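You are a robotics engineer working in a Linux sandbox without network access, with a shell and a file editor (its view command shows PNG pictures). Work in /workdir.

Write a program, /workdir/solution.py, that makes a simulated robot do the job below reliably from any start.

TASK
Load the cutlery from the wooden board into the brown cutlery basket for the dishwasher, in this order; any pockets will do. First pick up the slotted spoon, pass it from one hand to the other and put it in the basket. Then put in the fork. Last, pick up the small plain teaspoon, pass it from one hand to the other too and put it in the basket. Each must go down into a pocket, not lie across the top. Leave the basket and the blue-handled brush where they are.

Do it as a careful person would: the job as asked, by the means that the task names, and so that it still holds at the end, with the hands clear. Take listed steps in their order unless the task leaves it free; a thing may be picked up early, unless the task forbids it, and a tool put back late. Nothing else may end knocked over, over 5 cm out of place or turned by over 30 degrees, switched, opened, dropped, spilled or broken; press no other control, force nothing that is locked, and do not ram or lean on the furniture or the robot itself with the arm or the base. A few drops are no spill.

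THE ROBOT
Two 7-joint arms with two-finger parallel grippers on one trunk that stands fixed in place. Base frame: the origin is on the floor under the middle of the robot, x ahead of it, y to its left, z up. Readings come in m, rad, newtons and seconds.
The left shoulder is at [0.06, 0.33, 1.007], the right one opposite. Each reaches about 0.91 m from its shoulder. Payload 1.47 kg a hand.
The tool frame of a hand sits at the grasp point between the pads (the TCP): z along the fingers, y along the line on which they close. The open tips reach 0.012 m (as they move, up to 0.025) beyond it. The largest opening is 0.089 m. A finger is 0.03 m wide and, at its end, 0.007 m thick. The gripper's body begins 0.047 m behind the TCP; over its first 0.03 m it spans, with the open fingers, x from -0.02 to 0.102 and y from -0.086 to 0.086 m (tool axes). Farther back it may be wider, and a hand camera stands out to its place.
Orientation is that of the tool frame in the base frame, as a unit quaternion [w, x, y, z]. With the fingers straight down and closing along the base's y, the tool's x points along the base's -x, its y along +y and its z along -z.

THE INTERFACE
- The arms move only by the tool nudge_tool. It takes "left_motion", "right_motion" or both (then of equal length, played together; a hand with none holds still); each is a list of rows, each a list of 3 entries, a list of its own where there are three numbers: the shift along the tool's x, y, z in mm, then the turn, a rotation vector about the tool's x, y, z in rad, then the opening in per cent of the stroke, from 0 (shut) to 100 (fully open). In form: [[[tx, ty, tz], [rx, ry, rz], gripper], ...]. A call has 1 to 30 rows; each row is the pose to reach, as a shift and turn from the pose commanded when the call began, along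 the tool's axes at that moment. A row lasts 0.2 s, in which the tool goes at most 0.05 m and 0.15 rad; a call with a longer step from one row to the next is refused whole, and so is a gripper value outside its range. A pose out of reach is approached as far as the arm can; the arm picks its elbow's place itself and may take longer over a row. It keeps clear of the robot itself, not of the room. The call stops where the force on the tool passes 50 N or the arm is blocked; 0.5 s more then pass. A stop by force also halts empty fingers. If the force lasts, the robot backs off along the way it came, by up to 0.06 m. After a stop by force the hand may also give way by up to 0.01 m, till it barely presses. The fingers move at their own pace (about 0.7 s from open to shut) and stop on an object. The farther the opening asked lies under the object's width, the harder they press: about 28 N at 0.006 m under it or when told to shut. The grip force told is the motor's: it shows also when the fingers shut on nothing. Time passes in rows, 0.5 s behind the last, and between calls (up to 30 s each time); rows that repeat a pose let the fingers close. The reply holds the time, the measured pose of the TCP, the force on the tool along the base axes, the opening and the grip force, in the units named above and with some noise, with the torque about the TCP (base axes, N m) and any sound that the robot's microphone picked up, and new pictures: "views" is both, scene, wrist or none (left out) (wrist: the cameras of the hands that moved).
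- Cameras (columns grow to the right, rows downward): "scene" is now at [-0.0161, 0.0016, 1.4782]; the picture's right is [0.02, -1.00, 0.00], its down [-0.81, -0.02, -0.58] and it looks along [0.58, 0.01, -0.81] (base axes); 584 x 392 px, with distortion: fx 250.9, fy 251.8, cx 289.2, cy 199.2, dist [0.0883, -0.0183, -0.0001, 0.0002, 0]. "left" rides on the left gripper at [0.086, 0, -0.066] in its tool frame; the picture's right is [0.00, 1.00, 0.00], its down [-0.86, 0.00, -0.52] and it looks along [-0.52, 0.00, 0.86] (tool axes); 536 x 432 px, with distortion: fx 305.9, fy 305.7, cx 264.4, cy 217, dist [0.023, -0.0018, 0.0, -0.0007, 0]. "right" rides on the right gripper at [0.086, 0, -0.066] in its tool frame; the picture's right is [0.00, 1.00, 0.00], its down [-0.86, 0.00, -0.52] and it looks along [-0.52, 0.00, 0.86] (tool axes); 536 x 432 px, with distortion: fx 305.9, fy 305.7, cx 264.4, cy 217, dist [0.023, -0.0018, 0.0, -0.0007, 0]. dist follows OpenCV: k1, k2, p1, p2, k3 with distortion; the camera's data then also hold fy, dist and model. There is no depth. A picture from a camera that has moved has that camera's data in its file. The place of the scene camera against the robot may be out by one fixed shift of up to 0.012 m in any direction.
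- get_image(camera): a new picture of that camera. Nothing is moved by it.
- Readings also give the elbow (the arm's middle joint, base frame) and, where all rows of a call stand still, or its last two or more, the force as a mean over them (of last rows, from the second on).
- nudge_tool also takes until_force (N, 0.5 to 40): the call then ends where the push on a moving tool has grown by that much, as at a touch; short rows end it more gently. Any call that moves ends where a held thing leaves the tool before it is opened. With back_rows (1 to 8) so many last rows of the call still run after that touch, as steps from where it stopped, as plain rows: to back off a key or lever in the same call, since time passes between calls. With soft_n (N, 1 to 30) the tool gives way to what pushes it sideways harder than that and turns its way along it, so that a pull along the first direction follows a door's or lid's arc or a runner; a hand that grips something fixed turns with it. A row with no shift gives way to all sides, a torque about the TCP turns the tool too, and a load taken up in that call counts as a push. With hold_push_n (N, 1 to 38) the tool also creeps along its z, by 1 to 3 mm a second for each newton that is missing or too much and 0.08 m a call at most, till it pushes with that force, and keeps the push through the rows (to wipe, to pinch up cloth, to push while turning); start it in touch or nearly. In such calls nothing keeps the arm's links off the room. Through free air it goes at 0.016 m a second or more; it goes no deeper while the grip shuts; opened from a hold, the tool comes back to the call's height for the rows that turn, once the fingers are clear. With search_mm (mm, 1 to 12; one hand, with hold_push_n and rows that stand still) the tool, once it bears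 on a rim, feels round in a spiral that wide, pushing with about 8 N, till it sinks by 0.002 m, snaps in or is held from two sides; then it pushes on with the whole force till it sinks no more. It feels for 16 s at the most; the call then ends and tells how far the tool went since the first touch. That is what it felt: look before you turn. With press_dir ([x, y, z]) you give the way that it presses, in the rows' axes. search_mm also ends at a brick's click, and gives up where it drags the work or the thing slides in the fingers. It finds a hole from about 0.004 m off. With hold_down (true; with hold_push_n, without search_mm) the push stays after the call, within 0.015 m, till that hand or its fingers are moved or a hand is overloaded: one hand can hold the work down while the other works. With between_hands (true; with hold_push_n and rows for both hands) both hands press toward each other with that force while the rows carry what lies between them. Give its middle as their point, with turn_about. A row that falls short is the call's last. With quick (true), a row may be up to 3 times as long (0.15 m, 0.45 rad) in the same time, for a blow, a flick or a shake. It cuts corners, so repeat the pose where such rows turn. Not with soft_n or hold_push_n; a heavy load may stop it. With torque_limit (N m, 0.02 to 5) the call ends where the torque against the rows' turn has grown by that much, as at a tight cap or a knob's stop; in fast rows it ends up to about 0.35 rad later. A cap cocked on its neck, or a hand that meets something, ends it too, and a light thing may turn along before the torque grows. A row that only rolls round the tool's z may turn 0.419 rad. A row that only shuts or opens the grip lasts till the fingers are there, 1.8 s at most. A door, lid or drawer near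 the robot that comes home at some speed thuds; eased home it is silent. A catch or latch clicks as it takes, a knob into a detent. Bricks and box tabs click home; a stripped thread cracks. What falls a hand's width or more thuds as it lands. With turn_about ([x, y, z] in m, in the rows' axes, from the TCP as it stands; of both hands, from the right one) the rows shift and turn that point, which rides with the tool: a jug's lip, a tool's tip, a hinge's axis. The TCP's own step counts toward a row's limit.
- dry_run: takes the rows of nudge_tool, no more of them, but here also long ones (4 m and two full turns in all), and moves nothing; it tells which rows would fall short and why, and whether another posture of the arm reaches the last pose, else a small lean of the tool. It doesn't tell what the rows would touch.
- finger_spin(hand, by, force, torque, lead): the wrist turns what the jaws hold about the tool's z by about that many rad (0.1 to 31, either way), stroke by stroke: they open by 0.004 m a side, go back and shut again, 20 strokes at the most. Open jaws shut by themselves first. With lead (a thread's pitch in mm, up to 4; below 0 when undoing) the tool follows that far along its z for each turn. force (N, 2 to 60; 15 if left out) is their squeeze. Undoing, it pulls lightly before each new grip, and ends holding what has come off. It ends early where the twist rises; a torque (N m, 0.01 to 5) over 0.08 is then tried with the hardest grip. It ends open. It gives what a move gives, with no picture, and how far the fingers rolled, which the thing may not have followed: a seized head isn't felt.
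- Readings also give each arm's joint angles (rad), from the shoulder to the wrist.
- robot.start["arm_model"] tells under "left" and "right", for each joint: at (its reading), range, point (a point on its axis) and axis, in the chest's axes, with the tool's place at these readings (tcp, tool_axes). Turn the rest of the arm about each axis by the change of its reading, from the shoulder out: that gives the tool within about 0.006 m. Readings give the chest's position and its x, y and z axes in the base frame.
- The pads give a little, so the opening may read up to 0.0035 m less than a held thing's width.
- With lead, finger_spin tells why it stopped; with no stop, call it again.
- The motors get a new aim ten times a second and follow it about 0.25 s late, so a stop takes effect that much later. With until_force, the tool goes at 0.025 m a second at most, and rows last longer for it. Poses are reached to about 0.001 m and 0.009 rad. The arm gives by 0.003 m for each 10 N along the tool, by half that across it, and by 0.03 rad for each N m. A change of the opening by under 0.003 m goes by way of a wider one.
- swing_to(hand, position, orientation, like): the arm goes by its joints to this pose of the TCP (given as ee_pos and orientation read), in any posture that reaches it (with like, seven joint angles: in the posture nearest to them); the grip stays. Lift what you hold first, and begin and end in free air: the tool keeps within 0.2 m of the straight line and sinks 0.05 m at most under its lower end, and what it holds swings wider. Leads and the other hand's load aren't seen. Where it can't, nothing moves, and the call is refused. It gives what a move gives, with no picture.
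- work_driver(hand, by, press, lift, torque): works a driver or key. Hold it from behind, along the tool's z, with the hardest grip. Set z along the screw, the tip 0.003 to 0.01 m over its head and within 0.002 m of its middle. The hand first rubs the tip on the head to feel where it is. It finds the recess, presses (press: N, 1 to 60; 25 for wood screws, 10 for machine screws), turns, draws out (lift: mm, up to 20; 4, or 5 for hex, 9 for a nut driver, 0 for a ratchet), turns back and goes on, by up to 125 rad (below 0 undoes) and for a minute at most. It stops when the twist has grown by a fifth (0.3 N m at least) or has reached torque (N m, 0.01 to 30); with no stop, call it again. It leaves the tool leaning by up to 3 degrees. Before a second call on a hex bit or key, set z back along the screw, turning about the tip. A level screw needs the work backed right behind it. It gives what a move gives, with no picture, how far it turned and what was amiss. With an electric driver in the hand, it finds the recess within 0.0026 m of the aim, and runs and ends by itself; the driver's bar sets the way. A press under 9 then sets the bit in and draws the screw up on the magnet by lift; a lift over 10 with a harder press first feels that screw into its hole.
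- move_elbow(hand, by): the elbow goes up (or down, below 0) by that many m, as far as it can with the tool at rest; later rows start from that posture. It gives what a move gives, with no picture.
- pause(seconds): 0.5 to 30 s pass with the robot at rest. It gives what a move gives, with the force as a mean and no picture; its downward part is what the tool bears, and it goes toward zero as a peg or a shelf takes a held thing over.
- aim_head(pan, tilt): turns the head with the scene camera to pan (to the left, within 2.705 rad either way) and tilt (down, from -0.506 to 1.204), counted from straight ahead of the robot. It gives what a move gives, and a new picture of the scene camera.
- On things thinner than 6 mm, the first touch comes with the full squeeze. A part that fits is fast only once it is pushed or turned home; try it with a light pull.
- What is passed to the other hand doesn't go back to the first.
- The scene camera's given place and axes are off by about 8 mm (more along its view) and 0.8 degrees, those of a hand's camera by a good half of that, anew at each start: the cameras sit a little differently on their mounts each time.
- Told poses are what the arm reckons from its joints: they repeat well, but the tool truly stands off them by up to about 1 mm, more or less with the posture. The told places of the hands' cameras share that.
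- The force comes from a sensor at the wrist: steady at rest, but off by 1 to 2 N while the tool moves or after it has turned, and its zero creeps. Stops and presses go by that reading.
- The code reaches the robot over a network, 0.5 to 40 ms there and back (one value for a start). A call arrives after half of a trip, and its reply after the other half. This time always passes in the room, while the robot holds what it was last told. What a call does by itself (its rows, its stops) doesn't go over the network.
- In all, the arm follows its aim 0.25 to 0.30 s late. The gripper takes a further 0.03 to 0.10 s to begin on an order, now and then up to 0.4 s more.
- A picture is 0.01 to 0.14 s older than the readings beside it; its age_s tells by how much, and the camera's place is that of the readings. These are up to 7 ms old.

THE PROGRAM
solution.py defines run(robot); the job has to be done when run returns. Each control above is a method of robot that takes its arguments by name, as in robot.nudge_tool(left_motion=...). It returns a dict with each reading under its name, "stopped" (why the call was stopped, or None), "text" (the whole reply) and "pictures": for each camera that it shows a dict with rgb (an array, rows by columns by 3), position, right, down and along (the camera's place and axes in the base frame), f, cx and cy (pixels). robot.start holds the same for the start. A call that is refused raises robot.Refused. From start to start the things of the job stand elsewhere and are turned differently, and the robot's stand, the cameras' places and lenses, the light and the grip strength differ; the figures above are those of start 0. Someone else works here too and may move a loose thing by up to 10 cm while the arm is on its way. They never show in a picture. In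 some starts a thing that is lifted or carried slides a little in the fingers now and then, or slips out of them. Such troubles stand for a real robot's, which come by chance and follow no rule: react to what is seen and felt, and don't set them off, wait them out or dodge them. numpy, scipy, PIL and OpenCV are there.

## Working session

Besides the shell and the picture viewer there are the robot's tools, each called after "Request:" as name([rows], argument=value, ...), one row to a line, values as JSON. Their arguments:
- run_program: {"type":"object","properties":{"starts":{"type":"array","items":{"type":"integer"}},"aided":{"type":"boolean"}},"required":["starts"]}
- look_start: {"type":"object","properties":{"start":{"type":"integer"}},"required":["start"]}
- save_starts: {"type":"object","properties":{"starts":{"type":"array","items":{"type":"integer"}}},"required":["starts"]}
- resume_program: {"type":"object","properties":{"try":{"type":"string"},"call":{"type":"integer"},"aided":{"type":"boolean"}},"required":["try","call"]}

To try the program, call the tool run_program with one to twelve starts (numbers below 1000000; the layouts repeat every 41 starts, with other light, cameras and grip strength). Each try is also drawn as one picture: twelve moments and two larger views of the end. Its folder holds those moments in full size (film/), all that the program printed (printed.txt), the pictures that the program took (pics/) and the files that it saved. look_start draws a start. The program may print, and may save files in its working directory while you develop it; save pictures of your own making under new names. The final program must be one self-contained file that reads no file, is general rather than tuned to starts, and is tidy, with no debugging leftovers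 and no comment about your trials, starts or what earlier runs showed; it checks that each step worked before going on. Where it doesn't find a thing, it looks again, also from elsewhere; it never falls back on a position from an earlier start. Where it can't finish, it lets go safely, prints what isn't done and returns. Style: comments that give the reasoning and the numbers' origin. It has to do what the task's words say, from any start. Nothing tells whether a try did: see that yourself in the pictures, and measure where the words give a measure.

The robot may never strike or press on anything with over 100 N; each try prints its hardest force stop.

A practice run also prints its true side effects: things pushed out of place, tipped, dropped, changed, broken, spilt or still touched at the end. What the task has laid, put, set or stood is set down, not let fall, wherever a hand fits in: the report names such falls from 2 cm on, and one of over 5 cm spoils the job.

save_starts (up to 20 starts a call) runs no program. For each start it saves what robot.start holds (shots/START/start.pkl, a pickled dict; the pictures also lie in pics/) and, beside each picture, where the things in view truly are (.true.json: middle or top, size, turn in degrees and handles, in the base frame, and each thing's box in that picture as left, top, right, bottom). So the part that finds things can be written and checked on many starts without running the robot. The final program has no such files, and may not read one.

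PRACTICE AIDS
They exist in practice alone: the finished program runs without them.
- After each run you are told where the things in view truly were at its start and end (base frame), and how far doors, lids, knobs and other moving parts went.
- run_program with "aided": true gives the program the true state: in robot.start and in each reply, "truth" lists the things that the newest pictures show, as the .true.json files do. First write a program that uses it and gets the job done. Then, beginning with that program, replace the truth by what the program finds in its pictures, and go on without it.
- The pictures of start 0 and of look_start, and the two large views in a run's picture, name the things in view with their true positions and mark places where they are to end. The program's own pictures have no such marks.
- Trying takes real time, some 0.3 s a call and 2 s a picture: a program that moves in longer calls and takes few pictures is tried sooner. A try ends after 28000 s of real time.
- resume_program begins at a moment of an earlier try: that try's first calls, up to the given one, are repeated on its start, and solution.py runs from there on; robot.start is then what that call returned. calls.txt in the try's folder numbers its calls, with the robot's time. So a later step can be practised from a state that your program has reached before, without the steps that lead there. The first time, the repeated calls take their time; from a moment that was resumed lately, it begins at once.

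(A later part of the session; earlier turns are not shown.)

```bash
cd /workdir; cat src/30_vision.py
```

```text
# ------------------------------------------------------------------------------------------
# Seeing. Colours give a map, from 0 to 1, of where a kind of thing is in a picture (NaN where
# the picture cannot tell). A known outline is searched for in that map and then fitted to it.
# ------------------------------------------------------------------------------------------

def ramp(values, zero, one):
    return np.clip((values - zero) / (one - zero), 0, 1)


def blurred(image, sigma):
    return cv2.GaussianBlur(np.float32(image), (0, 0), sigma)


def morphed(image, operation, width):
    """One of OpenCV's morphological operations, with a disc so many pixels wide."""
    radius = int(width / 2)
    disc = cv2.getStructuringElement(cv2.MORPH_ELLIPSE, (2 * radius + 1,) * 2)
    padded = cv2.morphologyEx(np.pad(np.float32(image), radius, "edge"), operation, disc)
    return padded[radius:radius + image.shape[0], radius:radius + image.shape[1]]


def colour_cast(rgb, known):
    """A camera's tint, from the commonest hue of what is bright and nearly grey in its picture.

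    With hardly any grey in view, the tint known so far stands."""
    pixels = blurred(rgb, 1.5).reshape(-1, 3)
    pixels = pixels[(pixels.min(axis=1) > 60) & (pixels.max(axis=1) < 250)]
    warmth = np.log(pixels[:, 0] / pixels[:, 2])
    counts, edges = np.histogram(warmth, 26, (-0.3, 0.22))  # wood is 0.5 warmer than grey
    grey = pixels[np.abs(warmth - edges[counts.argmax()] - 0.01) < 0.04]
    return np.median(grey / grey[:, 1:2], axis=0) if len(grey) > 0.05 * rgb[..., 0].size else known


def surroundings(image, valid, size):
    """The median of the valid pixels within a window this many pixels wide."""
    small, weight = (cv2.resize(np.float32(layer), None, fx=15 / size, fy=15 / size,
                                interpolation=cv2.INTER_AREA) for layer in (image * valid, valid))
    small = np.pad(np.where(weight > 0.5, small / (weight + 1e-6), np.nan), 7,
                   constant_values=np.nan)
    windows = np.sort(sliding_window_view(small, (15, 15)).reshape(*weight.shape, -1))
    middle = np.isfinite(windows).sum(axis=2, keepdims=True) // 2  # NaN sorts last
    return cv2.resize(np.nan_to_num(np.take_along_axis(windows, middle, 2)), image.shape[::-1])


class Picture:
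    def __init__(self, data, pose, cast):
        self.data, self.pose = data, pose
        self.rgb = blurred(data["rgb"] / cast, 0.6)
        self.hidden = np.zeros(self.rgb.shape[:2], bool)  # by the camera's own hand

    def project(self, points):
        return project(self.data, apply(inv(self.pose), points))

    def covered_by(self, points, margin=0):
        """The pixels within the points' convex hull, widened by so many pixels."""
        mask = np.zeros(self.hidden.shape, np.uint8)
        hull = cv2.convexHull(np.int32(np.round(self.project(points))))
        cv2.fillConvexPoly(mask, hull, 1)
        return cv2.dilate(mask, np.ones((2 * margin + 1,) * 2)) > 0

    def seen(self, evidence):
        return np.float32(np.where(self.hidden, np.nan, evidence))

    def _hues(self):
        red, green, blue = np.moveaxis(np.log(blurred(self.rgb, 0.8) + 3), 2, 0)
        return red - green, green - blue

    # Measured with the tint removed: log(red / green) is 0.18 on wood and basket alike, and
    # log(green / blue) 0.34 on wood and 0.19 on the basket. Green reads 120 to 180 on wood,
    # 40 to 70 on the basket's walls and up to 120 on its rim.

    def wood(self):
        redness, yellowness = self._hues()
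        return self.seen(ramp(redness + yellowness, 0.1, 0.3) * ramp(self.rgb[..., 1], 70, 100))

    def basket(self):
        redness, yellowness = self._hues()
        woodiness = blurred(self.rgb[..., 1], 1.0) + 200 * (yellowness - redness)
        brown = ramp(redness + yellowness, 0.12, 0.26) * ramp(woodiness, 150, 120)
        # Closing fills the holes in its walls.
        return self.seen(cv2.morphologyEx(np.float32(brown), cv2.MORPH_CLOSE, np.ones((5, 5))))

    def dark(self):
        return np.float32(ramp(self.rgb[..., 0], 170, 30))

    def blue(self):
        return self.seen(ramp(sum(self._hues()), -0.3, -0.5))

    def steel(self, counter):
        """Steel is grey on the board, and darker or brighter than the counter off it."""
        metre = self.data["f"] / (self.pose[2, 3] - counter.level)  # in pixels
        free = (self.blue() < 0.3) & ~self.covered_by(apply(counter.basket, BASKET.corners), 3)
        on = free & self.covered_by(apply(counter.board, rectangle(BOARD.half - 0.007)))
        off = free & ~self.covered_by(apply(counter.board, BOARD.corners), 3)
        yellow, light = self.rgb[..., 0] - self.rgb[..., 2], self.rgb.mean(axis=2)
        wood = surroundings(yellow, on, 0.11 * metre)  # twice the widest piece
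        greyness = np.clip(1 - yellow / np.maximum(wood, 25), 0, 1)
        # The bare counter is what is left without glints and without dark things of a piece's
        # width. That keeps the basket's shadow and the step down to the dark floor. The disc
        # stays half on the counter, or a piece against the basket would merge with it.
        bare = morphed(light, cv2.MORPH_OPEN, 0.012 * metre) * off
        bare = morphed(bare, cv2.MORPH_DILATE, 0.055 * metre)
        bare[morphed(off, cv2.MORPH_DILATE, 0.016 * metre) == 0] = 255
        bare = morphed(bare, cv2.MORPH_ERODE, 0.055 * metre)
        oddness = ramp(np.abs(light - bare), 0.1 * bare, 0.3 * bare + 25) * off
        # Closing fills the patches where a bowl is as grey as the counter. The floor is under 75.
        oddness = morphed(oddness, cv2.MORPH_CLOSE, 0.012 * metre) * ramp(bare, 60, 90)
        return np.float32(np.where(on, greyness, np.where(off, oddness, np.nan)))


def project(lens, points):
    """Pixels of points given in a camera's frame, by OpenCV's lens model."""
    x, y = np.moveaxis(points[..., :2] / np.maximum(points[..., 2:], 0.005), -1, 0)
    k1, k2, p1, p2, k3 = lens.get("dist", np.zeros(5))
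    r2 = x * x + y * y
    inside = np.minimum(r2, 4)  # the model holds only about as far as the picture reaches
    stretch = 1 + inside * (k1 + inside * (k2 + inside * k3))
    u = x * stretch + (r2 < 4) * (2 * p1 * x * y + p2 * (r2 + 2 * x * x))
    v = y * stretch + (r2 < 4) * (2 * p2 * x * y + p1 * (r2 + 2 * y * y))
    return np.stack([lens["f"] * u + lens["cx"], lens.get("fy", lens["f"]) * v + lens["cy"]], -1)


def sample(evidence, pixels):
    return cv2.remap(evidence, np.float32(pixels), None, cv2.INTER_LINEAR, borderValue=np.nan)


def plan_grid(centre, half, spacing):
    """Points of a level plane, rows along y and columns along x."""
    steps = np.arange(-half, half, spacing)
    x, y = np.meshgrid(steps, steps)
    return np.dstack([x, y, 0 * x]) + centre


def search(plan, grid, outline, yaws, edge, count):
    """The best places of a closed outline in a map seen from above, as poses of its frame.

    The template is positive inside the outline and negative outside, to about `edge` from it."""
    spacing = grid[0, 1, 0] - grid[0, 0, 0]
    reach = int((norm(outline[:, :2], axis=1).max() + 2.5 * edge) / spacing)
    known = np.isfinite(plan)
    plan = np.nan_to_num(plan)
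    plan = known * (plan - blurred(plan, edge / spacing) / (blurred(known, edge / spacing) + 1e-3))
    plan = np.pad(blurred(plan, 0.25 * edge / spacing), reach)
    found = []
    for yaw in yaws:
        shape = np.zeros((2 * reach + 1,) * 2, np.uint8)
        corners = apply(turn(Z * yaw), outline)[:, :2] / spacing + reach
        cv2.fillPoly(shape, [np.int32(16 * corners)], 1, shift=4)
        match = cv2.matchTemplate(plan, np.float32(shape), cv2.TM_CCORR)
        for _ in range(2):
            _, score, _, (column, row) = cv2.minMaxLoc(match)
            found.append((score, yaw, grid[row, column]))
            cv2.circle(match, (column, row), reach // 3, 0, -1)
    best = []
    for _, yaw, place in sorted(found, key=lambda entry: -entry[0]):
        if all(norm(place - other) > 0.02 or abs(wrap(yaw - angle)) > 0.3 for angle, other in best):
            best.append((yaw, place))
    return [shift(place) @ turn(Z * yaw) for yaw, place in best[:count]]


def edge_contrasts(outline, pose, picture, evidence, offsets):
    """Points of the outline, their outward normals in the picture, and how much the evidence
    falls off across the outline if that is moved outward by each offset (pixels)."""
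    lines = [apply(pose, line) for line in outline(apply(inv(pose), picture.pose[:3, 3]))]
    starts, ends = (np.vstack([line[cut] for line in lines]) for cut in (np.s_[:-1], np.s_[1:]))
    a, b = picture.project(starts), picture.project(ends)
    normals = unit(b - a)[:, ::-1] * [-1, 1]
    inner, outer = (sample(evidence, (a + b)[:, None] / 2
                           + normals[:, None] * (offsets + side)[:, None]) for side in (-1.5, 1.5))
    return (starts + ends) / 2, normals, inner - outer


def agreement(outline, pose, picture, evidence):
    """How much of the outline shows in the evidence, from 0 to 1. A fifth may be hidden."""
    contrast = edge_contrasts(outline, pose, picture, evidence, np.array([-1.0, 0, 1]))[2]
    shown = ramp(contrast.max(axis=1), 0.08, 0.35)
    return np.nansum(shown) / max(np.isfinite(shown).sum(), 0.8 * len(shown))


def fit(outline, pose, views, freedom, pivot=np.zeros(3), reach=12):
    """Move a pose until its outline lies on the edges in the (picture, evidence) views.

    Each point looks up to `reach` pixels along its normal for an edge; then the pose takes a
    least squares step toward those. The freedom is how far it may be expected to be off: along
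    (m) and about (rad) the base's axes. Returns the pose and its mean agreement."""
    nudges = [shift(1e-4 * axis) for axis in (X, Y, Z)] + [turn(1e-4 * axis) for axis in (X, Y, Z)]
    freedom, gone = np.array(freedom), np.zeros(6)
    for span in np.geomspace(reach, 2, 9):
        offsets = np.linspace(-span, span, 2 * int(max(span, 8)) + 1)
        centre = apply(pose, pivot)
        slopes, misses, weights = [], [], []
        for picture, evidence in views:
            points, normals, contrast = edge_contrasts(outline, pose, picture, evidence, offsets)
            contrast = np.nan_to_num(contrast) * (1 - 0.4 * (offsets / span) ** 2)
            misses.append(offsets[contrast.argmax(axis=1)])
            weights.append(ramp(contrast.max(axis=1), 0.1, 0.4))
            moved = picture.project([apply(nudge, points - centre) + centre for nudge in nudges])
            slopes.append(((moved - picture.project(points)) * normals).sum(axis=2).T / 1e-4)
        slopes, misses, weights = np.vstack(slopes) * freedom, np.hstack(misses), np.hstack(weights)
        step = np.zeros(6)
        for scale in (1.0, 0.5, 0.3):  # points that disagree with the rest lose their say
            say = slopes.T * weights / (1 + ((misses - slopes @ step) / (scale * span)) ** 2) ** 2
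            # Some 20 neighbouring points err together, so the first guess weighs as 20 of them.
            step = np.linalg.solve(say @ slopes + (20 + 4 * span**2) * np.eye(6),
                                   say @ misses - 20 * gone)
        gone += step
        step *= freedom
        pose = shift(centre + step[:3]) @ turn(step[3:]) @ shift(-centre) @ pose
    return pose, np.mean([agreement(outline, pose, *view) for view in views])


def find_box(box, picture, evidence, centre, within, unsure):
    """The pose of a box near the centre, whose height is `unsure` by so much, and its agreement.

    A place is within the box only if it shows so at both the top's and the foot's height."""
    grid = plan_grid(centre, within, 0.008)
    plan = np.minimum(*(sample(evidence, picture.project(grid - drop * Z))
                        for drop in (0, box.height)))
    guesses = search(plan, grid, rectangle(box.foot_half), degrees(*range(0, 180, 3)),
                     box.half.min(), 3)
    return max((fit(box.outline, guess, [(picture, evidence)], (0.05, 0.05, unsure, 0, 0, 0.2),
                    reach=30) for guess in guesses), key=lambda entry: entry[1])


def likeness(piece, pose, picture, evidence):
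    """The correlation of the piece's silhouette with the evidence up to 2 cm around it, reduced
    if that evidence is faint or over a quarter of the piece is out of sight."""
    eye = apply(inv(pose), picture.pose[:3, 3])
    pixels = picture.project(apply(pose, piece.outline(eye)[0]))
    corners = [np.int32(16 * pixels)]
    shape = cv2.fillPoly(np.zeros(evidence.shape, np.uint8), corners, 1, shift=4)
    band = int(0.04 * picture.data["f"] / norm(eye - piece.middle))
    widened = cv2.polylines(shape.copy(), corners, True, 1, band, shift=4)
    near = np.isfinite(evidence) & (widened > 0)
    shown = np.isfinite(sample(evidence, pixels[None])).mean()
    if shown < 0.3:
        return 0.0
    (own, shared), (_, its) = np.cov(blurred(shape, 1)[near], evidence[near])
    return shared / np.sqrt(own * max(its, 0.2 * own) + 1e-9) * min(shown / 0.75, 1)


def piece_guesses(piece, views, spot, within):
    """Poses that the piece may have near a spot on the ground, as (score, pose).

    After a fall it may lie face up, face down or on either side, so all four are tried. Their
    silhouettes differ by as little as 0.03 in likeness; so much goes to resting on the ground."""
    picture, evidence = views[0]
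    grid = plan_grid(spot + 0.008 * Z, within, 0.002)  # at a flat piece's mean height
    plan = sample(evidence, picture.project(grid))
    tilt = 0.15 if len(views) > 1 else 0.03  # one view cannot tell how it is tilted
    for rolls in ((0, np.pi), (np.pi / 2,), (-np.pi / 2,)):
        rests = [turn(X * roll) @ shift(-piece.middle) for roll in rolls]
        outline = apply(rests[0], piece.outline(apply(inv(rests[0]), 10 * Z))[0])
        places = search(plan, grid, outline, degrees(*range(0, 360, 5)), 0.008, 3)
        for place, rest in itertools.product(places, rests):
            pose, _ = fit(piece.outline, place @ rest, views, (0.02, 0.02, 0.007, tilt, tilt, 0.2),
                          piece.middle)
            score = np.mean([likeness(piece, pose, *view) for view in views])
            if score > 0.7:  # about what half a silhouette gives, such as a bowl with no handle
                yield score - 0.03 * ramp(piece.unrest(pose, spot[2]), 0, 0.02), pose


def find_pieces(pieces, pictures, counter, centre, within):
    """The poses of those of the pieces that the pictures show near the centre.

    The pieces are much alike, so the best match of all goes first and uses up its pixels. What
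    looks like one before or behind the board is the counter's edge or a fixture's shadow."""
    views = [(picture, picture.steel(counter)) for picture in pictures]
    spot, found = np.r_[centre[:2], counter.ground(centre)], {}
    while guesses := [(score, piece, pose) for piece in pieces if piece not in found
                      for score, pose in piece_guesses(piece, views, spot, within)
                      if counter.from_edge(apply(pose, piece.middle)) > 0]:
        _, piece, pose = max(guesses, key=lambda guess: guess[0])
        found[piece] = pose
        for picture, evidence in views:
            evidence[picture.covered_by(apply(pose, piece.points), 3)] = np.nan
    return found


def told_pose(data):
    pose = shift(data["position"])
    axes = np.column_stack([data["right"], data["down"], data["along"]])
    pose[:3, :3] = Rotation.from_matrix(axes).as_matrix()
    return pose


class HandCamera:
    """The camera on a hand. It sits up to 1 cm off its told place, more than a grip forgives,
    so it finds its true place from where it sees the hand's own open fingers."""

    def __init__(self, arm):
        self.arm = arm
        self.lens = self._shoot()
        self.told_mount = self.mount = inv(arm.pose) @ told_pose(self.lens)
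        self.cast = colour_cast(self.lens["rgb"], np.ones(3))
        self.fingers = 1.0  # what was dark in all pictures so far, whatever the background
        self.calibrated = False

    def _shoot(self):
        return self.arm.robot.get_image(camera=self.arm.side)["pictures"][self.arm.side]

    def _calibrate(self, data):
        picture = Picture(data, self.told_mount, self.cast)
        self.fingers = np.minimum(self.fingers, picture.dark())
        tool, seen = fit(finger_outline, np.eye(4), [(picture, self.fingers)],
                         (0.01, 0.01, 0.01, 0, 0, 0), reach=40)
        if seen > 0.8:  # one finger alone gives 0.5
            self.mount, self.calibrated = inv(tool) @ self.told_mount, True

    def blind(self, opening):
        """The pixels that the fingers, their links and what they hold cover."""
        picture = Picture(self.lens, self.mount, self.cast)
        parts = [box_points(box[None]) for box in hand_boxes(opening)[:6]] + [self.arm.load]
        return np.any([picture.covered_by(part, 5) for part in parts if len(part)], axis=0)

    def picture(self):
        data = self._shoot()
        self.cast = colour_cast(data["rgb"], self.cast)
        if self.arm.opening > STROKE - 0.001:
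            self._calibrate(data)
        picture = Picture(data, self.arm.pose @ self.mount, self.cast)
        picture.hidden = self.blind(self.arm.opening)
        return picture


def finger_outline(_eye):
    """The edges of the fully open fingers that the hand's camera sees against the background."""
    inner, outer, tip = STROKE / 2, STROKE / 2 + 0.0065, 0.0115
    edges = np.array([[(-PAD_HALF, inner, -0.02), (-PAD_HALF, inner, 0.008)],
                      [(-0.011, inner, tip), (0.011, inner, tip)],
                      [(0.014, inner + 0.002, tip), (0.014, outer, tip)],
                      [(PAD_HALF, outer, 0.008), (PAD_HALF, outer, -0.005)]])
    return [along(edge, 0.0005) for edge in [*edges[:, ::-1], *edges * [1, -1, 1]]]
```

```bash
cd /workdir; cat src/40_arm.py
```

```text
# ------------------------------------------------------------------------------------------
# One arm: what it can reach, and how it is moved.
# ------------------------------------------------------------------------------------------

class Setback(Exception):
    """A step did not work as planned."""


class Slip(Setback):
    """A piece has left the fingers."""


class Postponed(Setback):
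    """A move was not begun, so what a hand holds sits in it as before."""


Posture = namedtuple("Posture", "elbow wrist twist bend roll")


class Arm:
    ROW_STEP, ROW_TURN, ROWS = 0.04, 0.13, 30  # nudge_tool allows 0.05 m, 0.15 rad and 30 rows

    def __init__(self, robot, side, readings):
        self.robot, self.side, self.readings = robot, side, readings
        self.asked = STROKE              # the opening last asked for
        self.piece = self.hold = None    # what it holds, and the pose of that in the tool frame
        self.lost_at = None              # where the tool was when it last lost a piece
        self.barred = []                 # goals that it has failed to reach
        self.camera = HandCamera(self)
        model = robot.start["arm_model"][side]
        points, axes = np.array(model["point"]), np.array(model["axis"])
        chest_axes = np.array(robot.start["chest axes"])
        self.shoulder = robot.start["chest position"] + points[0] @ chest_axes
        self.upper_arm = norm(points[3] - points[0])
        self.forearm = norm(points[4] - points[3])
        # The forearm is cranked: it rolls about an axis at an angle to the line elbow - wrist.
        self.crank = np.arccos(abs(axes[4] @ unit(points[4] - points[3])))
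        to_tcp = model["tcp"] - points[4]
        self.hand_length = abs(to_tcp @ axes[6])
        self.wrist_offset = norm(np.cross(to_tcp, axes[6]))
        self.roll_sense = np.sign(axes[6] @ model["tool_axes"][2])  # the arms mirror each other

    # -- readings

    @property
    def pose(self):
        w, x, y, z = self.readings[self.side + "_orientation"]
        pose = shift(self.readings[self.side + "_ee_pos"])
        pose[:3, :3] = Rotation.from_quat([x, y, z, w]).as_matrix()
        return pose

    @property
    def opening(self):
        return self.readings[self.side + "_grip_width"]

    @property
    def joints(self):
        return self.readings[self.side + "_joint angles"]

    @property
    def load(self):
        """Points of the held piece, in the tool frame."""
        return apply(self.hold, self.piece.points) if self.piece else NOTHING

    def check_hold(self):
        if self.piece and self.opening < EMPTY:
            self.piece, self.lost_at = None, self.pose[:3, 3]
            raise Slip(f"it slipped out of the {self.side} hand")

    # -- reach

    def posture(self, poses):
        """Elbow, wrist, and the angles of joints 5 to 7 at tool poses, with the elbow up."""
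        tool_x, tool_y, tool_z, tcp = np.moveaxis(poses[..., :3, :], -1, 0)
        wrist = top = tcp - self.hand_length * tool_z
        for _ in range(3):  # the wrist's offset depends on the forearm's direction, and back
            span = norm(wrist - self.shoulder, axis=-1, keepdims=True)
            out = (wrist - self.shoulder) / span
            up = unit(Z - out[..., 2:] * out)
            cosine = (span**2 + self.forearm**2 - self.upper_arm**2) / (2 * span * self.forearm)
            dip = np.arccos(np.clip(cosine, -1, 1))
            axis = np.cos(dip + self.crank) * out - np.sin(dip + self.crank) * up
            wrist = top - self.wrist_offset * unit(axis - dot(axis, tool_z)[..., None] * tool_z)
        elbow = wrist - self.forearm * (np.cos(dip) * out - np.sin(dip) * up)
        level = np.cross(up, out)
        twist = np.arctan2(dot(level, tool_z), dot(np.cross(level, axis), tool_z))
        bend = np.arccos(np.clip(dot(axis, tool_z), -1, 1))
        roll = np.arctan2(-dot(axis, tool_y), dot(axis, tool_x))
        return Posture(elbow, wrist, twist, bend, roll)

    def strain(self, poses):
        """How near tool poses are to the arm's limits; infinite for those beyond them."""
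        _, wrist, twist, bend, roll = self.posture(poses)
        span = wrist - self.shoulder
        failures = sum((norm(poses[..., :3, 3] - goal[:3, 3], axis=-1) < 0.08)
                       & (norm(poses - goal, axis=(-2, -1)) < 0.6) for goal in self.barred)
        return (penalty(norm(span, axis=-1) / (self.upper_arm + self.forearm), 0.92, 0.985)
                + penalty(norm(span[..., :2], axis=-1), 0.27, 0.17)  # cramped over its shoulder
                + penalty(abs(twist), 1.7, 2.5)                      # joint 5 ends at 3.05
                + penalty(bend, 0.8, 0.4)                            # the wrist is singular at 0
                + penalty(bend, 2.3, 2.7)                            # and folded up at pi
                + penalty(abs(roll), 2.4, 3.0)                       # joint 7 ends at 3.05
                + 2 * failures)                                      # within 8 cm and 25 degrees

    def gap(self, poses, opening, points):
        """The least distance of hand and forearm from the points, over all these tool poses."""
        poses, boxes, gaps = np.reshape(poses, (-1, 4, 4)), hand_boxes(opening), []
        for pose in poses:
            gaps.append(gap_to_boxes(boxes, apply(inv(pose), points)))
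            if gaps[-1] == 0:
                return 0.0
        for pose, elbow, wrist in zip(poses, *self.posture(poses)[:2]):
            gaps += [gap_to_line(end, wrist, points) - LINK_RADIUS
                     for end in (elbow, apply(pose, -0.2 * Z))]
        return min(gaps)

    # -- moves

    def _motion(self, poses):
        """The poses as the rows that nudge_tool and dry_run take."""
        rows, angle = [], np.zeros(3)
        for step in inv(self.pose) @ np.array(poses):
            short = turn_of(step)  # past half a turn, it has to go on the long way round
            angle = min((short, short - 2 * np.pi * unit(short)), key=lambda way: norm(way - angle))
            rows.append([(1000 * step[:3, 3]).tolist(), angle.tolist(),
                         float(np.clip(100 * self.asked / STROKE, 0, 100))])
        return {self.side + "_motion": rows}

    def _nudge(self, poses, **options):
        """Send one row for each pose; tell why the call was stopped, if it was."""
        self.readings.update(self.robot.nudge_tool(**self._motion(poses), **options))
        self.check_hold()
        return self.readings["stopped"]

    def _rows_apart(self, start, goal, step=ROW_STEP):
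        way = inv(start) @ goal
        return max(norm(way[:3, 3]) / step, norm(turn_of(way)) / self.ROW_TURN)

    def _follow(self, goals, step, **options):
        """Go through the poses on straight lines, and check the arrival unless it was stopped."""
        poses = []
        for start, goal in zip((self.pose, *goals), goals):
            way, count = inv(start) @ goal, int(self._rows_apart(start, goal, step)) + 1
            poses += [start @ shift(way[:3, 3] * part) @ turn(turn_of(way) * part)
                      for part in np.arange(1, count + 1) / count]
        for first in range(0, len(poses), self.ROWS):
            rows = poses[first:first + self.ROWS]
            stopped = self._nudge(rows, **options)
            if stopped:
                return stopped
            miss = inv(self.pose) @ rows[-1]
            if norm(miss[:3, 3]) > 0.008 or norm(turn_of(miss)) > 0.018:  # what a row can make up
                self.barred.append(goals[-1])
                raise Setback(f"the {self.side} hand fell short of its goal")
        return None

    def move(self, *goals):
        stopped = self._follow(goals, self.ROW_STEP)
        if stopped:
            self.barred.append(goals[-1])
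            raise Setback(stopped)

    def touch(self, *goals, force=3, step=0.005):
        """Go through the poses slowly until the tool meets something; tell whether it did.

        The force reads up to 2 N off in motion, so 3 N is a sure touch. A stop takes effect
        about a row late, so shorter steps make a softer one."""
        return bool(self._follow(goals, step, until_force=force))

    def drag(self, stroke, force):
        """Draw the tool along a level stroke while it presses down."""
        start = self.pose
        self._nudge(shift(along([0 * Z, stroke], 0.005)) @ start, hold_push_n=force,
                    press_dir=(-start[2, :3]).tolist())

    def _sweep(self, goal):
        """Poses on the straight way to the goal. Each of the wrist's joints turns evenly from its
        first angle to its last, so that it meets neither its end nor the singular posture."""
        start = self.pose
        first, last = (np.array(self.posture(pose)[2:]) for pose in (start, goal))
        joint_7 = self.roll_sense * self.joints[6]
        first[2] = joint_7 + wrap(first[2] - joint_7)

        def wrist_turn(part):
            twist, bend, roll = first + part * (last - first)
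            return turn(Z * twist) @ turn(-Y * bend) @ turn(Z * roll)

        forearm = start @ inv(wrist_turn(0))
        way = inv(forearm) @ goal @ inv(wrist_turn(1))

        def poses(count):
            return [forearm @ shift(way[:3, 3] * part) @ turn(turn_of(way) * part)
                    @ wrist_turn(part) for part in np.linspace(0, 1, count + 1)]

        rough = poses(4)
        return poses(int(4.4 * max(map(self._rows_apart, rough, rough[1:]))) + 1)

    def clear_height(self, pose, opening, level, obstacles):
        """The least height of the TCP at which hand, forearm and load pass 2 cm over the level,
        and over all obstacles that are within 3.5 cm of being under them."""
        elbow, wrist = self.posture(pose)[:2]
        hand = apply(pose, np.vstack([box_points(hand_boxes(opening), 3), self.load]))
        links = along([apply(pose, -0.15 * Z), wrist, elbow], 0.04)
        rises = []
        for points, radius in ((hand, 0.0), (links, LINK_RADIUS)):
            near = cdist(points[:, :2], obstacles[:, :2]) < radius + 0.035
            under = np.where(near, obstacles[:, 2], level).max(axis=1, initial=level)
            rises.append((under + radius + 0.02 - points[:, 2]).max())
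        return pose[2, 3] + max(rises)

    def _within_reach(self, pose):
        """The pose, drawn toward the shoulder at its own height if the arm is too short."""
        for _ in range(3):
            span = self.posture(pose).wrist - self.shoulder
            longest = 0.985 * (self.upper_arm + self.forearm)
            excess = norm(span[:2]) - np.sqrt(max(longest**2 - span[2]**2, 0))
            pose = shift(-max(excess, 0) * unit(span * [1, 1, 0])) @ pose
        return pose

    def travel(self, goal, level, obstacles, opening=None):
        """Go to a pose in one arch that keeps over the level and the obstacles."""
        poses, widest = self._sweep(goal), max(self.opening, opening or 0)
        for _ in range(2):  # drawing a pose in may bring it over something higher
            heights = [max(pose[2, 3], self.clear_height(pose, widest, level, obstacles))
                       for pose in poses]
            heights = maximum_filter1d(heights, 3)
            heights = np.minimum(np.maximum.accumulate(heights),
                                 np.maximum.accumulate(heights[::-1])[::-1])
            poses = [self._within_reach(shift((height - pose[2, 3]) * Z) @ pose)
                     for pose, height in zip(poses, heights)]
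        trial = poses[::len(poses) // (self.ROWS - 1) + 1] + [goal]
        if "fall short" in self.robot.dry_run(**self._motion(trial))["text"]:
            self.barred.append(goal)
            raise Postponed(f"the {self.side} arm cannot go the way that was planned")
        if opening is not None:
            self.asked = opening
        self.move(*poses, goal)
        self._raise_elbow()

    def _raise_elbow(self):
        """The elbow wanders as the hand travels, but all plans count on its being up."""
        off = self.posture(self.pose).elbow - self.readings[self.side + "_elbow"]
        if off[2] > 0.015:  # it has swung aside by about 20 degrees
            self.readings.update(self.robot.move_elbow(hand=self.side, by=float(off[2])))
            self.check_hold()

    def unwind(self):
        """Joints 1 and 3 stand nearly in line and creep against each other toward their ends.
        A swing on the spot, which needs free air, sets them back."""
        if abs(self.joints[2]) > 0.9:
            with suppress(self.robot.Refused):
                self.readings.update(self.robot.swing_to(
                    hand=self.side, position=self.readings[self.side + "_ee_pos"],
                    orientation=self.readings[self.side + "_orientation"],
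                    like=[0, 0, 0, 1.5, 0, 1.5, 0]))

    def take(self, piece, placed, width, back=0.0):
        """Shut the fingers on a piece that has this pose, drawing the tool back meanwhile."""
        self.asked = 0.0
        self._nudge([self.pose @ shift(-back * Z)] * 5)  # they may start 0.5 s late and take 0.7 s
        if self.opening < EMPTY:
            raise Setback(f"the {self.side} hand shut on nothing")
        # The pads give by up to 3.5 mm, and their edge may catch a place where the piece flares.
        if not -0.005 < self.opening - width < 0.009:
            self.release()
            raise Setback(f"the {self.side} hand did not get the part that it went for")
        self.piece, self.hold = piece, inv(self.pose) @ placed

    def release(self):
        """Open the fingers a little, so that they meet nothing beside them."""
        self.piece, self.asked = None, min(self.opening + RELEASE_PLAY, STROKE)
        self._nudge([self.pose] * 2)
```

```bash
cd /workdir; cat src/50_plan.py; cat dev/mk.sh; cat dev/sum.py
```

```text
# ------------------------------------------------------------------------------------------
# Planning. Each step weighs a grid of candidate poses and yields the possible ones as tuples
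# that begin with their cost, cheapest first. A cost of 1 is about the edge of what is wanted;
# the weights only rank what is possible, and the limits in penalty() rule out what is not.
# ------------------------------------------------------------------------------------------

BITE = 0.014          # how far the tips pass a piece where the ground leaves them room
FULL_LEAN = 55 * DEG  # at 65 degrees the back of the hand would touch the board
HOVER = 0.035         # the last stretch to a grip runs along the fingers
TAKE_OPENING = 0.044  # the taking hand leaves 2 cm of play on either face of the handle
TAKE_DEPTH = 0.036    # of the handle between its pads, which are 0.04 m long
TAKE_RUN_UP = 0.06    # it lines up with its tips 2.4 cm short of the handle's end

# A way to pinch a piece: how far from the handle's end, the camera's side (0 is toward the
# head), the tool's lean and cant, and how much wider than the piece the fingers come down.
Grip = namedtuple("Grip", "place side lean cant play")


def in_order(costs, more):
    """Yield (cost, index) from an array of costs; `more(*index)` is the slow part of a cost."""
    waiting = []
    for index in zip(*np.unravel_index(np.argsort(costs, axis=None), np.shape(costs))):
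        while waiting and waiting[0][0] <= costs[index]:
            yield heapq.heappop(waiting)
        if np.isinf(costs[index]):
            break
        cost = float(costs[index] + more(*index))
        if np.isfinite(cost):
            heapq.heappush(waiting, (cost, index))
    yield from sorted(waiting)


def merged(plans):
    return heapq.merge(*plans, key=lambda entry: entry[0])


def cheapest(plan, purpose):
    for entry in plan:
        return entry[1:]
    raise Setback(f"found no way to {purpose}")


def viewpoints(arm, counter, points, distances, like, eye_cost):
    """Tool poses whose camera looks down on the points, as (cost, arm, pose).

    Those are preferred that have the wrist rolled as in the pose `like`."""
    camera, target, obstacles = arm.camera, points.mean(axis=0), counter.skyline()
    opening = arm.opening if arm.piece else STROKE
    sighted = np.float32(~camera.blind(opening))
    aim = unit(Z - 0.15 * Y)  # above the picture's middle, since the fingers fill its foot
    turns = np.array([fingers_down(*angles) for angles in itertools.product(
        degrees(*range(0, 360, 15)), degrees(5, 22, 40, 58), degrees(0, 22, -22))])
    poses = shift(target) @ turns[:, None] @ shift(-apply(camera.mount, np.outer(distances, aim)))
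    sights = (poses @ camera.mount)[..., :3, 3] - target
    costs = (arm.strain(poses) + np.arccos(unit(sights)[..., 2] - 1e-9) + 3 * np.array(distances)
             + 0.2 * abs(arm.posture(poses).roll - arm.posture(like).roll))

    def unseen(*index):
        eye = poses[index] @ camera.mount
        pixels = project(camera.lens, apply(inv(eye), points))
        return 4 * (1 - np.nan_to_num(sample(sighted, pixels[None])).mean()) + eye_cost(eye[:3, 3])

    for cost, index in in_order(costs, unseen):
        if poses[index][2, 3] > arm.clear_height(poses[index], opening, counter.level, obstacles):
            yield cost, arm, poses[index]


def behind_basket(counter, points, eye):
    """The part of the points, which lie on the counter, that the basket hides from the eye."""
    rays = (eye - points) / (eye - points)[:, 2:]
    passing = points + rays * np.linspace(0.02, BASKET.height, 4)[:, None, None]
    return (norm(counter.from_basket(passing), axis=2) == 0).any(axis=0).mean()


def pinch(piece, counter, grip):
    """The tool pose for a grip on a lying piece, the piece's width there, and the tips' bite."""
    lying = counter.lying[piece]
    rear, spot, front = apply(lying, [piece.point(grip.place + k * PAD_HALF) for k in (-1, 0, 1)])
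    pose = shift(spot) @ fingers_down(yaw_of(front - rear) + grip.side, grip.lean, grip.cant)
    between = piece.points[np.abs(piece.points[:, 0] - grip.place) < PAD_HALF]
    across = apply(inv(pose) @ lying, between)[:, 1]
    width = max(np.ptp(across), Piece.THICKNESS)
    opening = width + grip.play
    pose = pose @ shift([0.6 * PAD_HALF * np.sign(grip.lean),  # a leaning pad uses its low corner
                         (across.min() + across.max()) / 2, BITE - tip_reach(opening)])
    tips = apply(pose, box_points(hand_boxes(opening)[:2]))
    too_deep = max(counter.ground(tips) - tips[:, 2].min(), 0) / -pose[2, 2]
    return pose @ shift(-too_deep * Z), width, BITE - too_deep


def grips(arm, piece, counter, places):
    """Ways to pinch a lying piece at the places, the best place first, as (cost, arm, grip)."""
    obstacles = counter.obstacles(but=piece)
    overturned = counter.lying[piece][2, 2] < 0.5  # then the tips may ride up a bowl's back
    ways = list(itertools.starmap(Grip, itertools.product(
        places, degrees(0, 180), (*degrees(0, 12, -12, 25, -25, 40, -40), FULL_LEAN),
        degrees(0, 10, -10, 22, -22), (0.018, 0.009))))
    costs = np.array([0.15 * places.index(grip.place) + 0.8 * abs(grip.lean) + 3 * abs(grip.cant)
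                      + 0.3 * (grip.play < 0.01) + 0.8 * overturned * piece.has_bowl_at(grip.place)
                      + 0.4 * sum(tried.place == grip.place for tried in counter.tried)
                      for grip in ways])

    def awkwardness(index):
        pose, width, bite = pinch(piece, counter, ways[index])
        poses = pose @ shift([0 * Z, -HOVER * Z])
        cost = penalty(bite, 0.006, 0.0) + arm.strain(shift([0 * Z, 0.05 * Z]) @ pose).mean()
        if np.isinf(cost):
            return cost
        room = arm.gap(poses, width + ways[index].play, obstacles)
        return cost + 2 * penalty(room, 0.008, 0.0005)

    return ((cost, arm, ways[index]) for cost, (index,) in in_order(costs, awkwardness))


def drags(arm, piece, counter):
    """Ways to set a corner of the shut fingers on either end of a piece that is hemmed in, and
    to draw that end sideways into the open, as (cost, arm, tool pose, stroke)."""
    lying, obstacles = counter.lying[piece], counter.obstacles(but=piece)
    spots = apply(lying, piece.sections[[8, -10], 1])  # the handle's and the head's broad parts
    strokes = np.outer([0.05, -0.05], unit(np.cross(lying[:3, 0], Z)))
    turns = np.array([fingers_down(yaw, lean)
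                      @ shift([0.85 * PAD_HALF * np.sign(lean), 0, -tip_reach(0)])
                      for yaw in degrees(*range(0, 360, 15)) for lean in degrees(-30, 20, 35, 50)])
    poses = shift(spots)[:, None] @ turns
    fences = obstacles
    if counter.ground(spots) < counter.level:
        fences = np.vstack([fences, apply(counter.board, along(rectangle(BOARD.half), 0.01))])

    def hindrance(spot, way, stroke):
        end = spots[spot] + strokes[stroke]
        room = arm.gap(shift([0 * Z, strokes[stroke]]) @ poses[spot, way], 0, obstacles)
        return (penalty(room, 0.008, 0.0005) + norm(end - arm.shoulder)
                + 2 * penalty(cdist([end[:2]], fences[:, :2]).min(), 0.1, 0.02)
                + 2 * ramp(counter.from_edge(end), 0.05, -0.05))

    costs = np.dstack([arm.strain(poses)] * len(strokes))
    return ((cost, arm, poses[spot, way], strokes[stroke])
            for cost, (spot, way, stroke) in in_order(costs, hindrance))


def board_spots(counter):
    """Spots on the board to handle a piece over, and their cost. A lost piece skids by up to
    0.2 m, and should neither leave the counter nor lodge against the basket."""
    spots = apply(counter.board, list(itertools.product(
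        np.linspace(-0.24, 0.24, 9), np.linspace(-0.1, 0.1, 5), [0])))
    apart = norm(counter.from_basket(spots), axis=1)
    edge = ramp(counter.from_edge(spots), 0.2, 0.05) ** 2
    return spots, 2 * edge + 2 * penalty(apart, 0.25, 0.03)


def placings(piece, hold, counter, dips):
    """Poses of a held piece that just touch the board, with its head dipped by these angles
    and the hand above it, and their costs."""
    rolled = turn(X * np.arctan2(-hold[2, 1], -hold[2, 2])) @ shift(-piece.middle)
    turns = np.array([turn(Z * heading) @ turn(Y * dip) @ rolled
                      for heading in degrees(*range(0, 360, 20)) for dip in dips])
    turns[:, 2, 3] -= [apply(turned, piece.points)[:, 2].min() for turned in turns]
    spots, costs = board_spots(counter)
    return (shift(spots)[:, None] @ turns).reshape(-1, 4, 4), np.repeat(costs, len(turns))


def taking_pose(piece, side):
    """The tool pose, in the piece's frame, that has the handle flat between the pads and in
    line with the fingers. Held so, the piece reaches far down into a pocket."""
    end, inner = piece.point(0.004), piece.point(TAKE_DEPTH)
    slope = np.arctan2(inner[2] - end[2], inner[0] - end[0])
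    return (shift(inner) @ turn(Y * (np.pi / 2 - slope)) @ turn(Z * side * np.pi / 2)
            @ shift(-tip_reach(0) * Z))


def meetings(giver, taker, piece, hold, counter):
    """Places for the hands to meet, as (cost, the giver's pose, the taker's pose relative to it).

    They meet in a V, just over the brush's height: what is lost there does not fall far."""
    obstacles = counter.obstacles(but=piece)
    relatives = np.array([hold @ taking_pose(piece, side) for side in (1, -1)])
    hand = box_points(hand_boxes(TAKE_OPENING), 6)
    apart = np.array([gap_to_boxes(hand_boxes(0.03), apply(pose, hand)) for pose in relatives])
    placed, costs = placings(piece, hold, counter, degrees(30, 45))
    givings = shift((BRUSH_HEIGHT + 0.01) * Z) @ placed @ inv(hold)
    takings = givings[:, None, None] @ relatives[:, None] @ shift([0 * Z, -TAKE_RUN_UP * Z])
    # What the taker loses, the taker has to reach: 0.7 m with the fingers straight down.
    far = np.maximum(norm(givings[:, :2, 3] - taker.shoulder[:2], axis=1) - 0.55, 0)
    # Each wrist keeps to its own side, or the arms would cross.
    abreast = ((taker.posture(takings[:, :, 0]).wrist - giver.posture(givings).wrist[:, None])
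               @ unit(taker.shoulder - giver.shoulder))
    costs = ((costs + giver.strain(givings) + 3 * far)[:, None] + penalty(apart, 0.015, 0.004)
             + taker.strain(takings).max(axis=2) + penalty(abreast, 0.36, 0.2))

    def tightness(place, side):
        room = min(giver.gap(givings[place], 0.03, obstacles),
                   taker.gap(takings[place, side], TAKE_OPENING, obstacles))
        return penalty(room, 0.04, 0.012)

    return ((cost, givings[place], relatives[side])
            for cost, (place, side) in in_order(costs, tightness))


def rests(arm, arms, counter, lean):
    """Tool poses that lay the held piece on the board, as (cost, pose).

    It is to lie where each of the arms can pinch its handle with this lean."""
    obstacles, opening = counter.obstacles(), arm.opening + RELEASE_PLAY
    placed, costs = placings(arm.piece, arm.hold, counter, degrees(0, 15, -15, 30))
    poses = placed @ inv(arm.hold)
    lowest = np.minimum((poses[:, 2, :3] @ box_points(hand_boxes(opening)).T).min(axis=1)
                        + poses[:, 2, 3], arm.posture(poses).wrist[:, 2] - LINK_RADIUS)
    poses[:, 2, 3] += np.maximum(counter.level - lowest, 0)
    falls = (poses @ arm.hold @ shift(arm.piece.middle))[:, 2, 3] - counter.level
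    handle = arm.piece.point(0.04)
    pinches = np.array([shift(apply(pose, handle)) @ fingers_down(yaw_of(pose[:, 0]), lean)
                        for pose in placed]) @ shift(-HOVER * Z)
    costs = (costs + arm.strain(poses) + 60 * falls + sum(other.strain(pinches) for other in arms)
             + 0.1 * norm(poses - arm.pose, axis=(1, 2)))

    def tightness(index):
        beside = cdist(apply(poses[index], arm.load)[:, :2], obstacles[:, :2]).min()
        room = min(beside, arm.gap(poses[index], opening, obstacles),
                   *(other.gap(pinches[index], opening, obstacles) for other in arms))
        return 2 * penalty(room, 0.05, 0.01)

    return ((cost, poses[index]) for cost, index in in_order(costs, tightness))


def pocket_costs(counter):
    """Pockets near the counter's edge are shunned: the basket may jut out there, and a piece
    that slips may bounce to the floor. Filling them in pairs leaves the hand room at the rest."""
    costs = 3 * ramp(counter.from_edge(apply(counter.basket, POCKETS)), 0.2, -0.05) ** 2
    for pocket in counter.loaded.values():
        costs += 0.5 / len(counter.loaded) * (POCKETS[:, 0] != POCKETS[pocket, 0])
        costs[pocket] = np.inf
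    return costs - costs.min()


def lowerings(arm, piece, hold, opening, counter, limit=np.inf):
    """Ways down into a free pocket, as (cost, pocket, tool poses in the basket's frame).

    The poses have the piece's foot over the rim, just over it, well down, and at its deepest."""
    obstacles = counter.obstacles(but=piece)
    top, foot = sorted(apply(hold, [piece.point(0), piece.point(piece.length)]),
                       key=lambda end: norm(end - tip_reach(0) * Z))
    points, (x, y, z) = apply(hold, piece.points), unit(foot - top)
    paths, costs = [], []
    for yaw, tilt in itertools.product(degrees(*range(0, 360, 15)), degrees(*range(-30, 31, 10))):
        turned = fingers_down(yaw, tilt - np.arctan2(x, z), np.arcsin(y)) @ shift(-foot)
        # The foot enters in the pocket's middle. If the piece is tilted, the foot drifts
        # to one side on its way down by as much as the part at the rim does to the other.
        sink = 0.5 * np.tan(tilt) * turn(Z * yaw)[:3, 0] - Z
        for short in (0.0, 0.012, 0.024):  # of the floor, where the rim is in the hand's way
            depth = POCKET_DEPTH - short
            paths.append(shift([0.03 * Z, 0.01 * Z, 0.7 * depth * sink, depth * sink]) @ turned)
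            inside = np.vstack([apply(pose, points) for pose in paths[-1][2:]])
            play = (POCKET_HALF - np.abs(inside[inside[:, 2] < 0, :2])).min()
            costs.append(0.3 * abs(tilt) + 70 * short + penalty(play, 0.022, 0.002))
    paths = shift(POCKETS)[:, None, None] @ np.array(paths)
    # A piece that was picked up by one end may have sagged toward the line of the fingers, by up
    # to 0.4 rad. Its foot should then still come down over the basket, not beside it.
    sagged = paths[:, :, 1, :2] @ np.r_[foot + 0.4 * (norm(foot) * Z - z * foot), 1]
    overboard = (np.abs(sagged) > BASKET.half - 0.01).any(axis=2)
    costs = (pocket_costs(counter)[:, None] + costs + 0.5 * overboard
             + arm.strain(counter.basket @ paths[:, :, ::3]).max(axis=2))
    costs[costs > limit] = np.inf

    def tightness(pocket, way):
        lowest = counter.basket @ paths[pocket, way, [3, 2]]
        return 2 * penalty(arm.gap(lowest, opening + RELEASE_PLAY, obstacles), 0.018, 0.003)

    return ((cost, int(index[0]), paths[index]) for cost, index in in_order(costs, tightness))


def stagings(arm, goal, counter):
    """Tool poses low over the board that are already turned like the goal, as (cost, pose)."""
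    obstacles = counter.skyline()
    spots, costs = board_spots(counter)
    poses = shift(spots - min(apply(goal, arm.load), key=lambda point: point[2])) @ goal
    way = sum(norm(poses[:, :3, 3] - end[:3, 3], axis=1) for end in (arm.pose, goal))

    def strain_when_clear(index):
        poses[index, 2, 3] = arm.clear_height(poses[index], arm.opening, counter.level, obstacles)
        return arm.strain(poses[index])

    return ((cost, poses[index]) for cost, index in in_order(costs + 2 * way, strain_when_clear))


#!/bin/sh
cd /workdir && cat src/*.py > dev/sol.py && cat src/*.py dev/harness.py $1 > solution.py && python3 -c "import solution" && rm -rf __pycache__
import itertools,sys,glob,re,pickle,numpy as np
# compact view of runs: setbacks, and where the pieces truly ended in the basket's frame
SH={'it slipped out of the left hand':'slipL','it slipped out of the right hand':'slipR','it lay awkwardly, and has been laid down anew':'relay','not confirmed; it fell over the basket and lies nowhere else':'STRAY','in the basket':'OK'}
for pat in sys.argv[1:]:
  for d in sorted(glob.glob(f'/workdir/runs/{pat}_start*'),key=lambda s:int(s.split('start')[-1])):
    try: L=open(d+'/out.txt').read().splitlines()
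    except FileNotFoundError: L=['[0 t=0] '+l for l in open(d+'/printed.txt').read().splitlines()]+['']
    s=[]
    for l in L[:-1]:
        m=re.match(r'\[(\d+) t=\d+\] (\S.*)',l)
        if not m:
            if '  . ' not in l and l: s.append('\n'+l)
            continue
        a,_,b=m[2].partition(': ')
        s.append('inj' if a.startswith('INJECT') else f"{m[1]}{a[0]}:{SH[b]}" if b in SH else f"<{m[1]} {m[2][:150]}>")
    end=''
    try:
        T={}
        for _,_,r in pickle.load(open(d+'/log.pkl','rb'))[0]: T.update({t['name']:t for t in r.get('truth',[])})
        B=T['cutlery basket']; a=np.radians(B['yaw']+90); R=np.array([[np.cos(a),np.sin(a)],[-np.sin(a),np.cos(a)]])
        for n in('slotted spoon','fork','teaspoon'):
            q=R@(np.array(T[n]['centre'])-B['centre'])[:2]; z=T[n]['centre'][2]
            if abs(q[0])>0.195 or abs(q[1])>0.078 or not 0.9<z<0.975: end+=f" OUT {n} {np.round(q*1000)} z{z} tilt {T[n]['tilt']}"
    except Exception: pass
    print(d.split('/')[-1],' '.join(s),end)
```

```bash
cd /workdir; cat src/*.py > solution.py; python3 -c "import solution"; rm -rf __pycache__; python3 -m pyflakes solution.py 2>&1 | head; grep -n "open(\|pickle\|truth\|imwrite" solution.py; md5sum solution.py; tail -c 200 solution.py | xxd | tail -2
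```

```text
python3.13: No module named pyflakes
e020df71fb0fa34e11f654d0c2076c7e  solution.pybash: xxd: command not found
```

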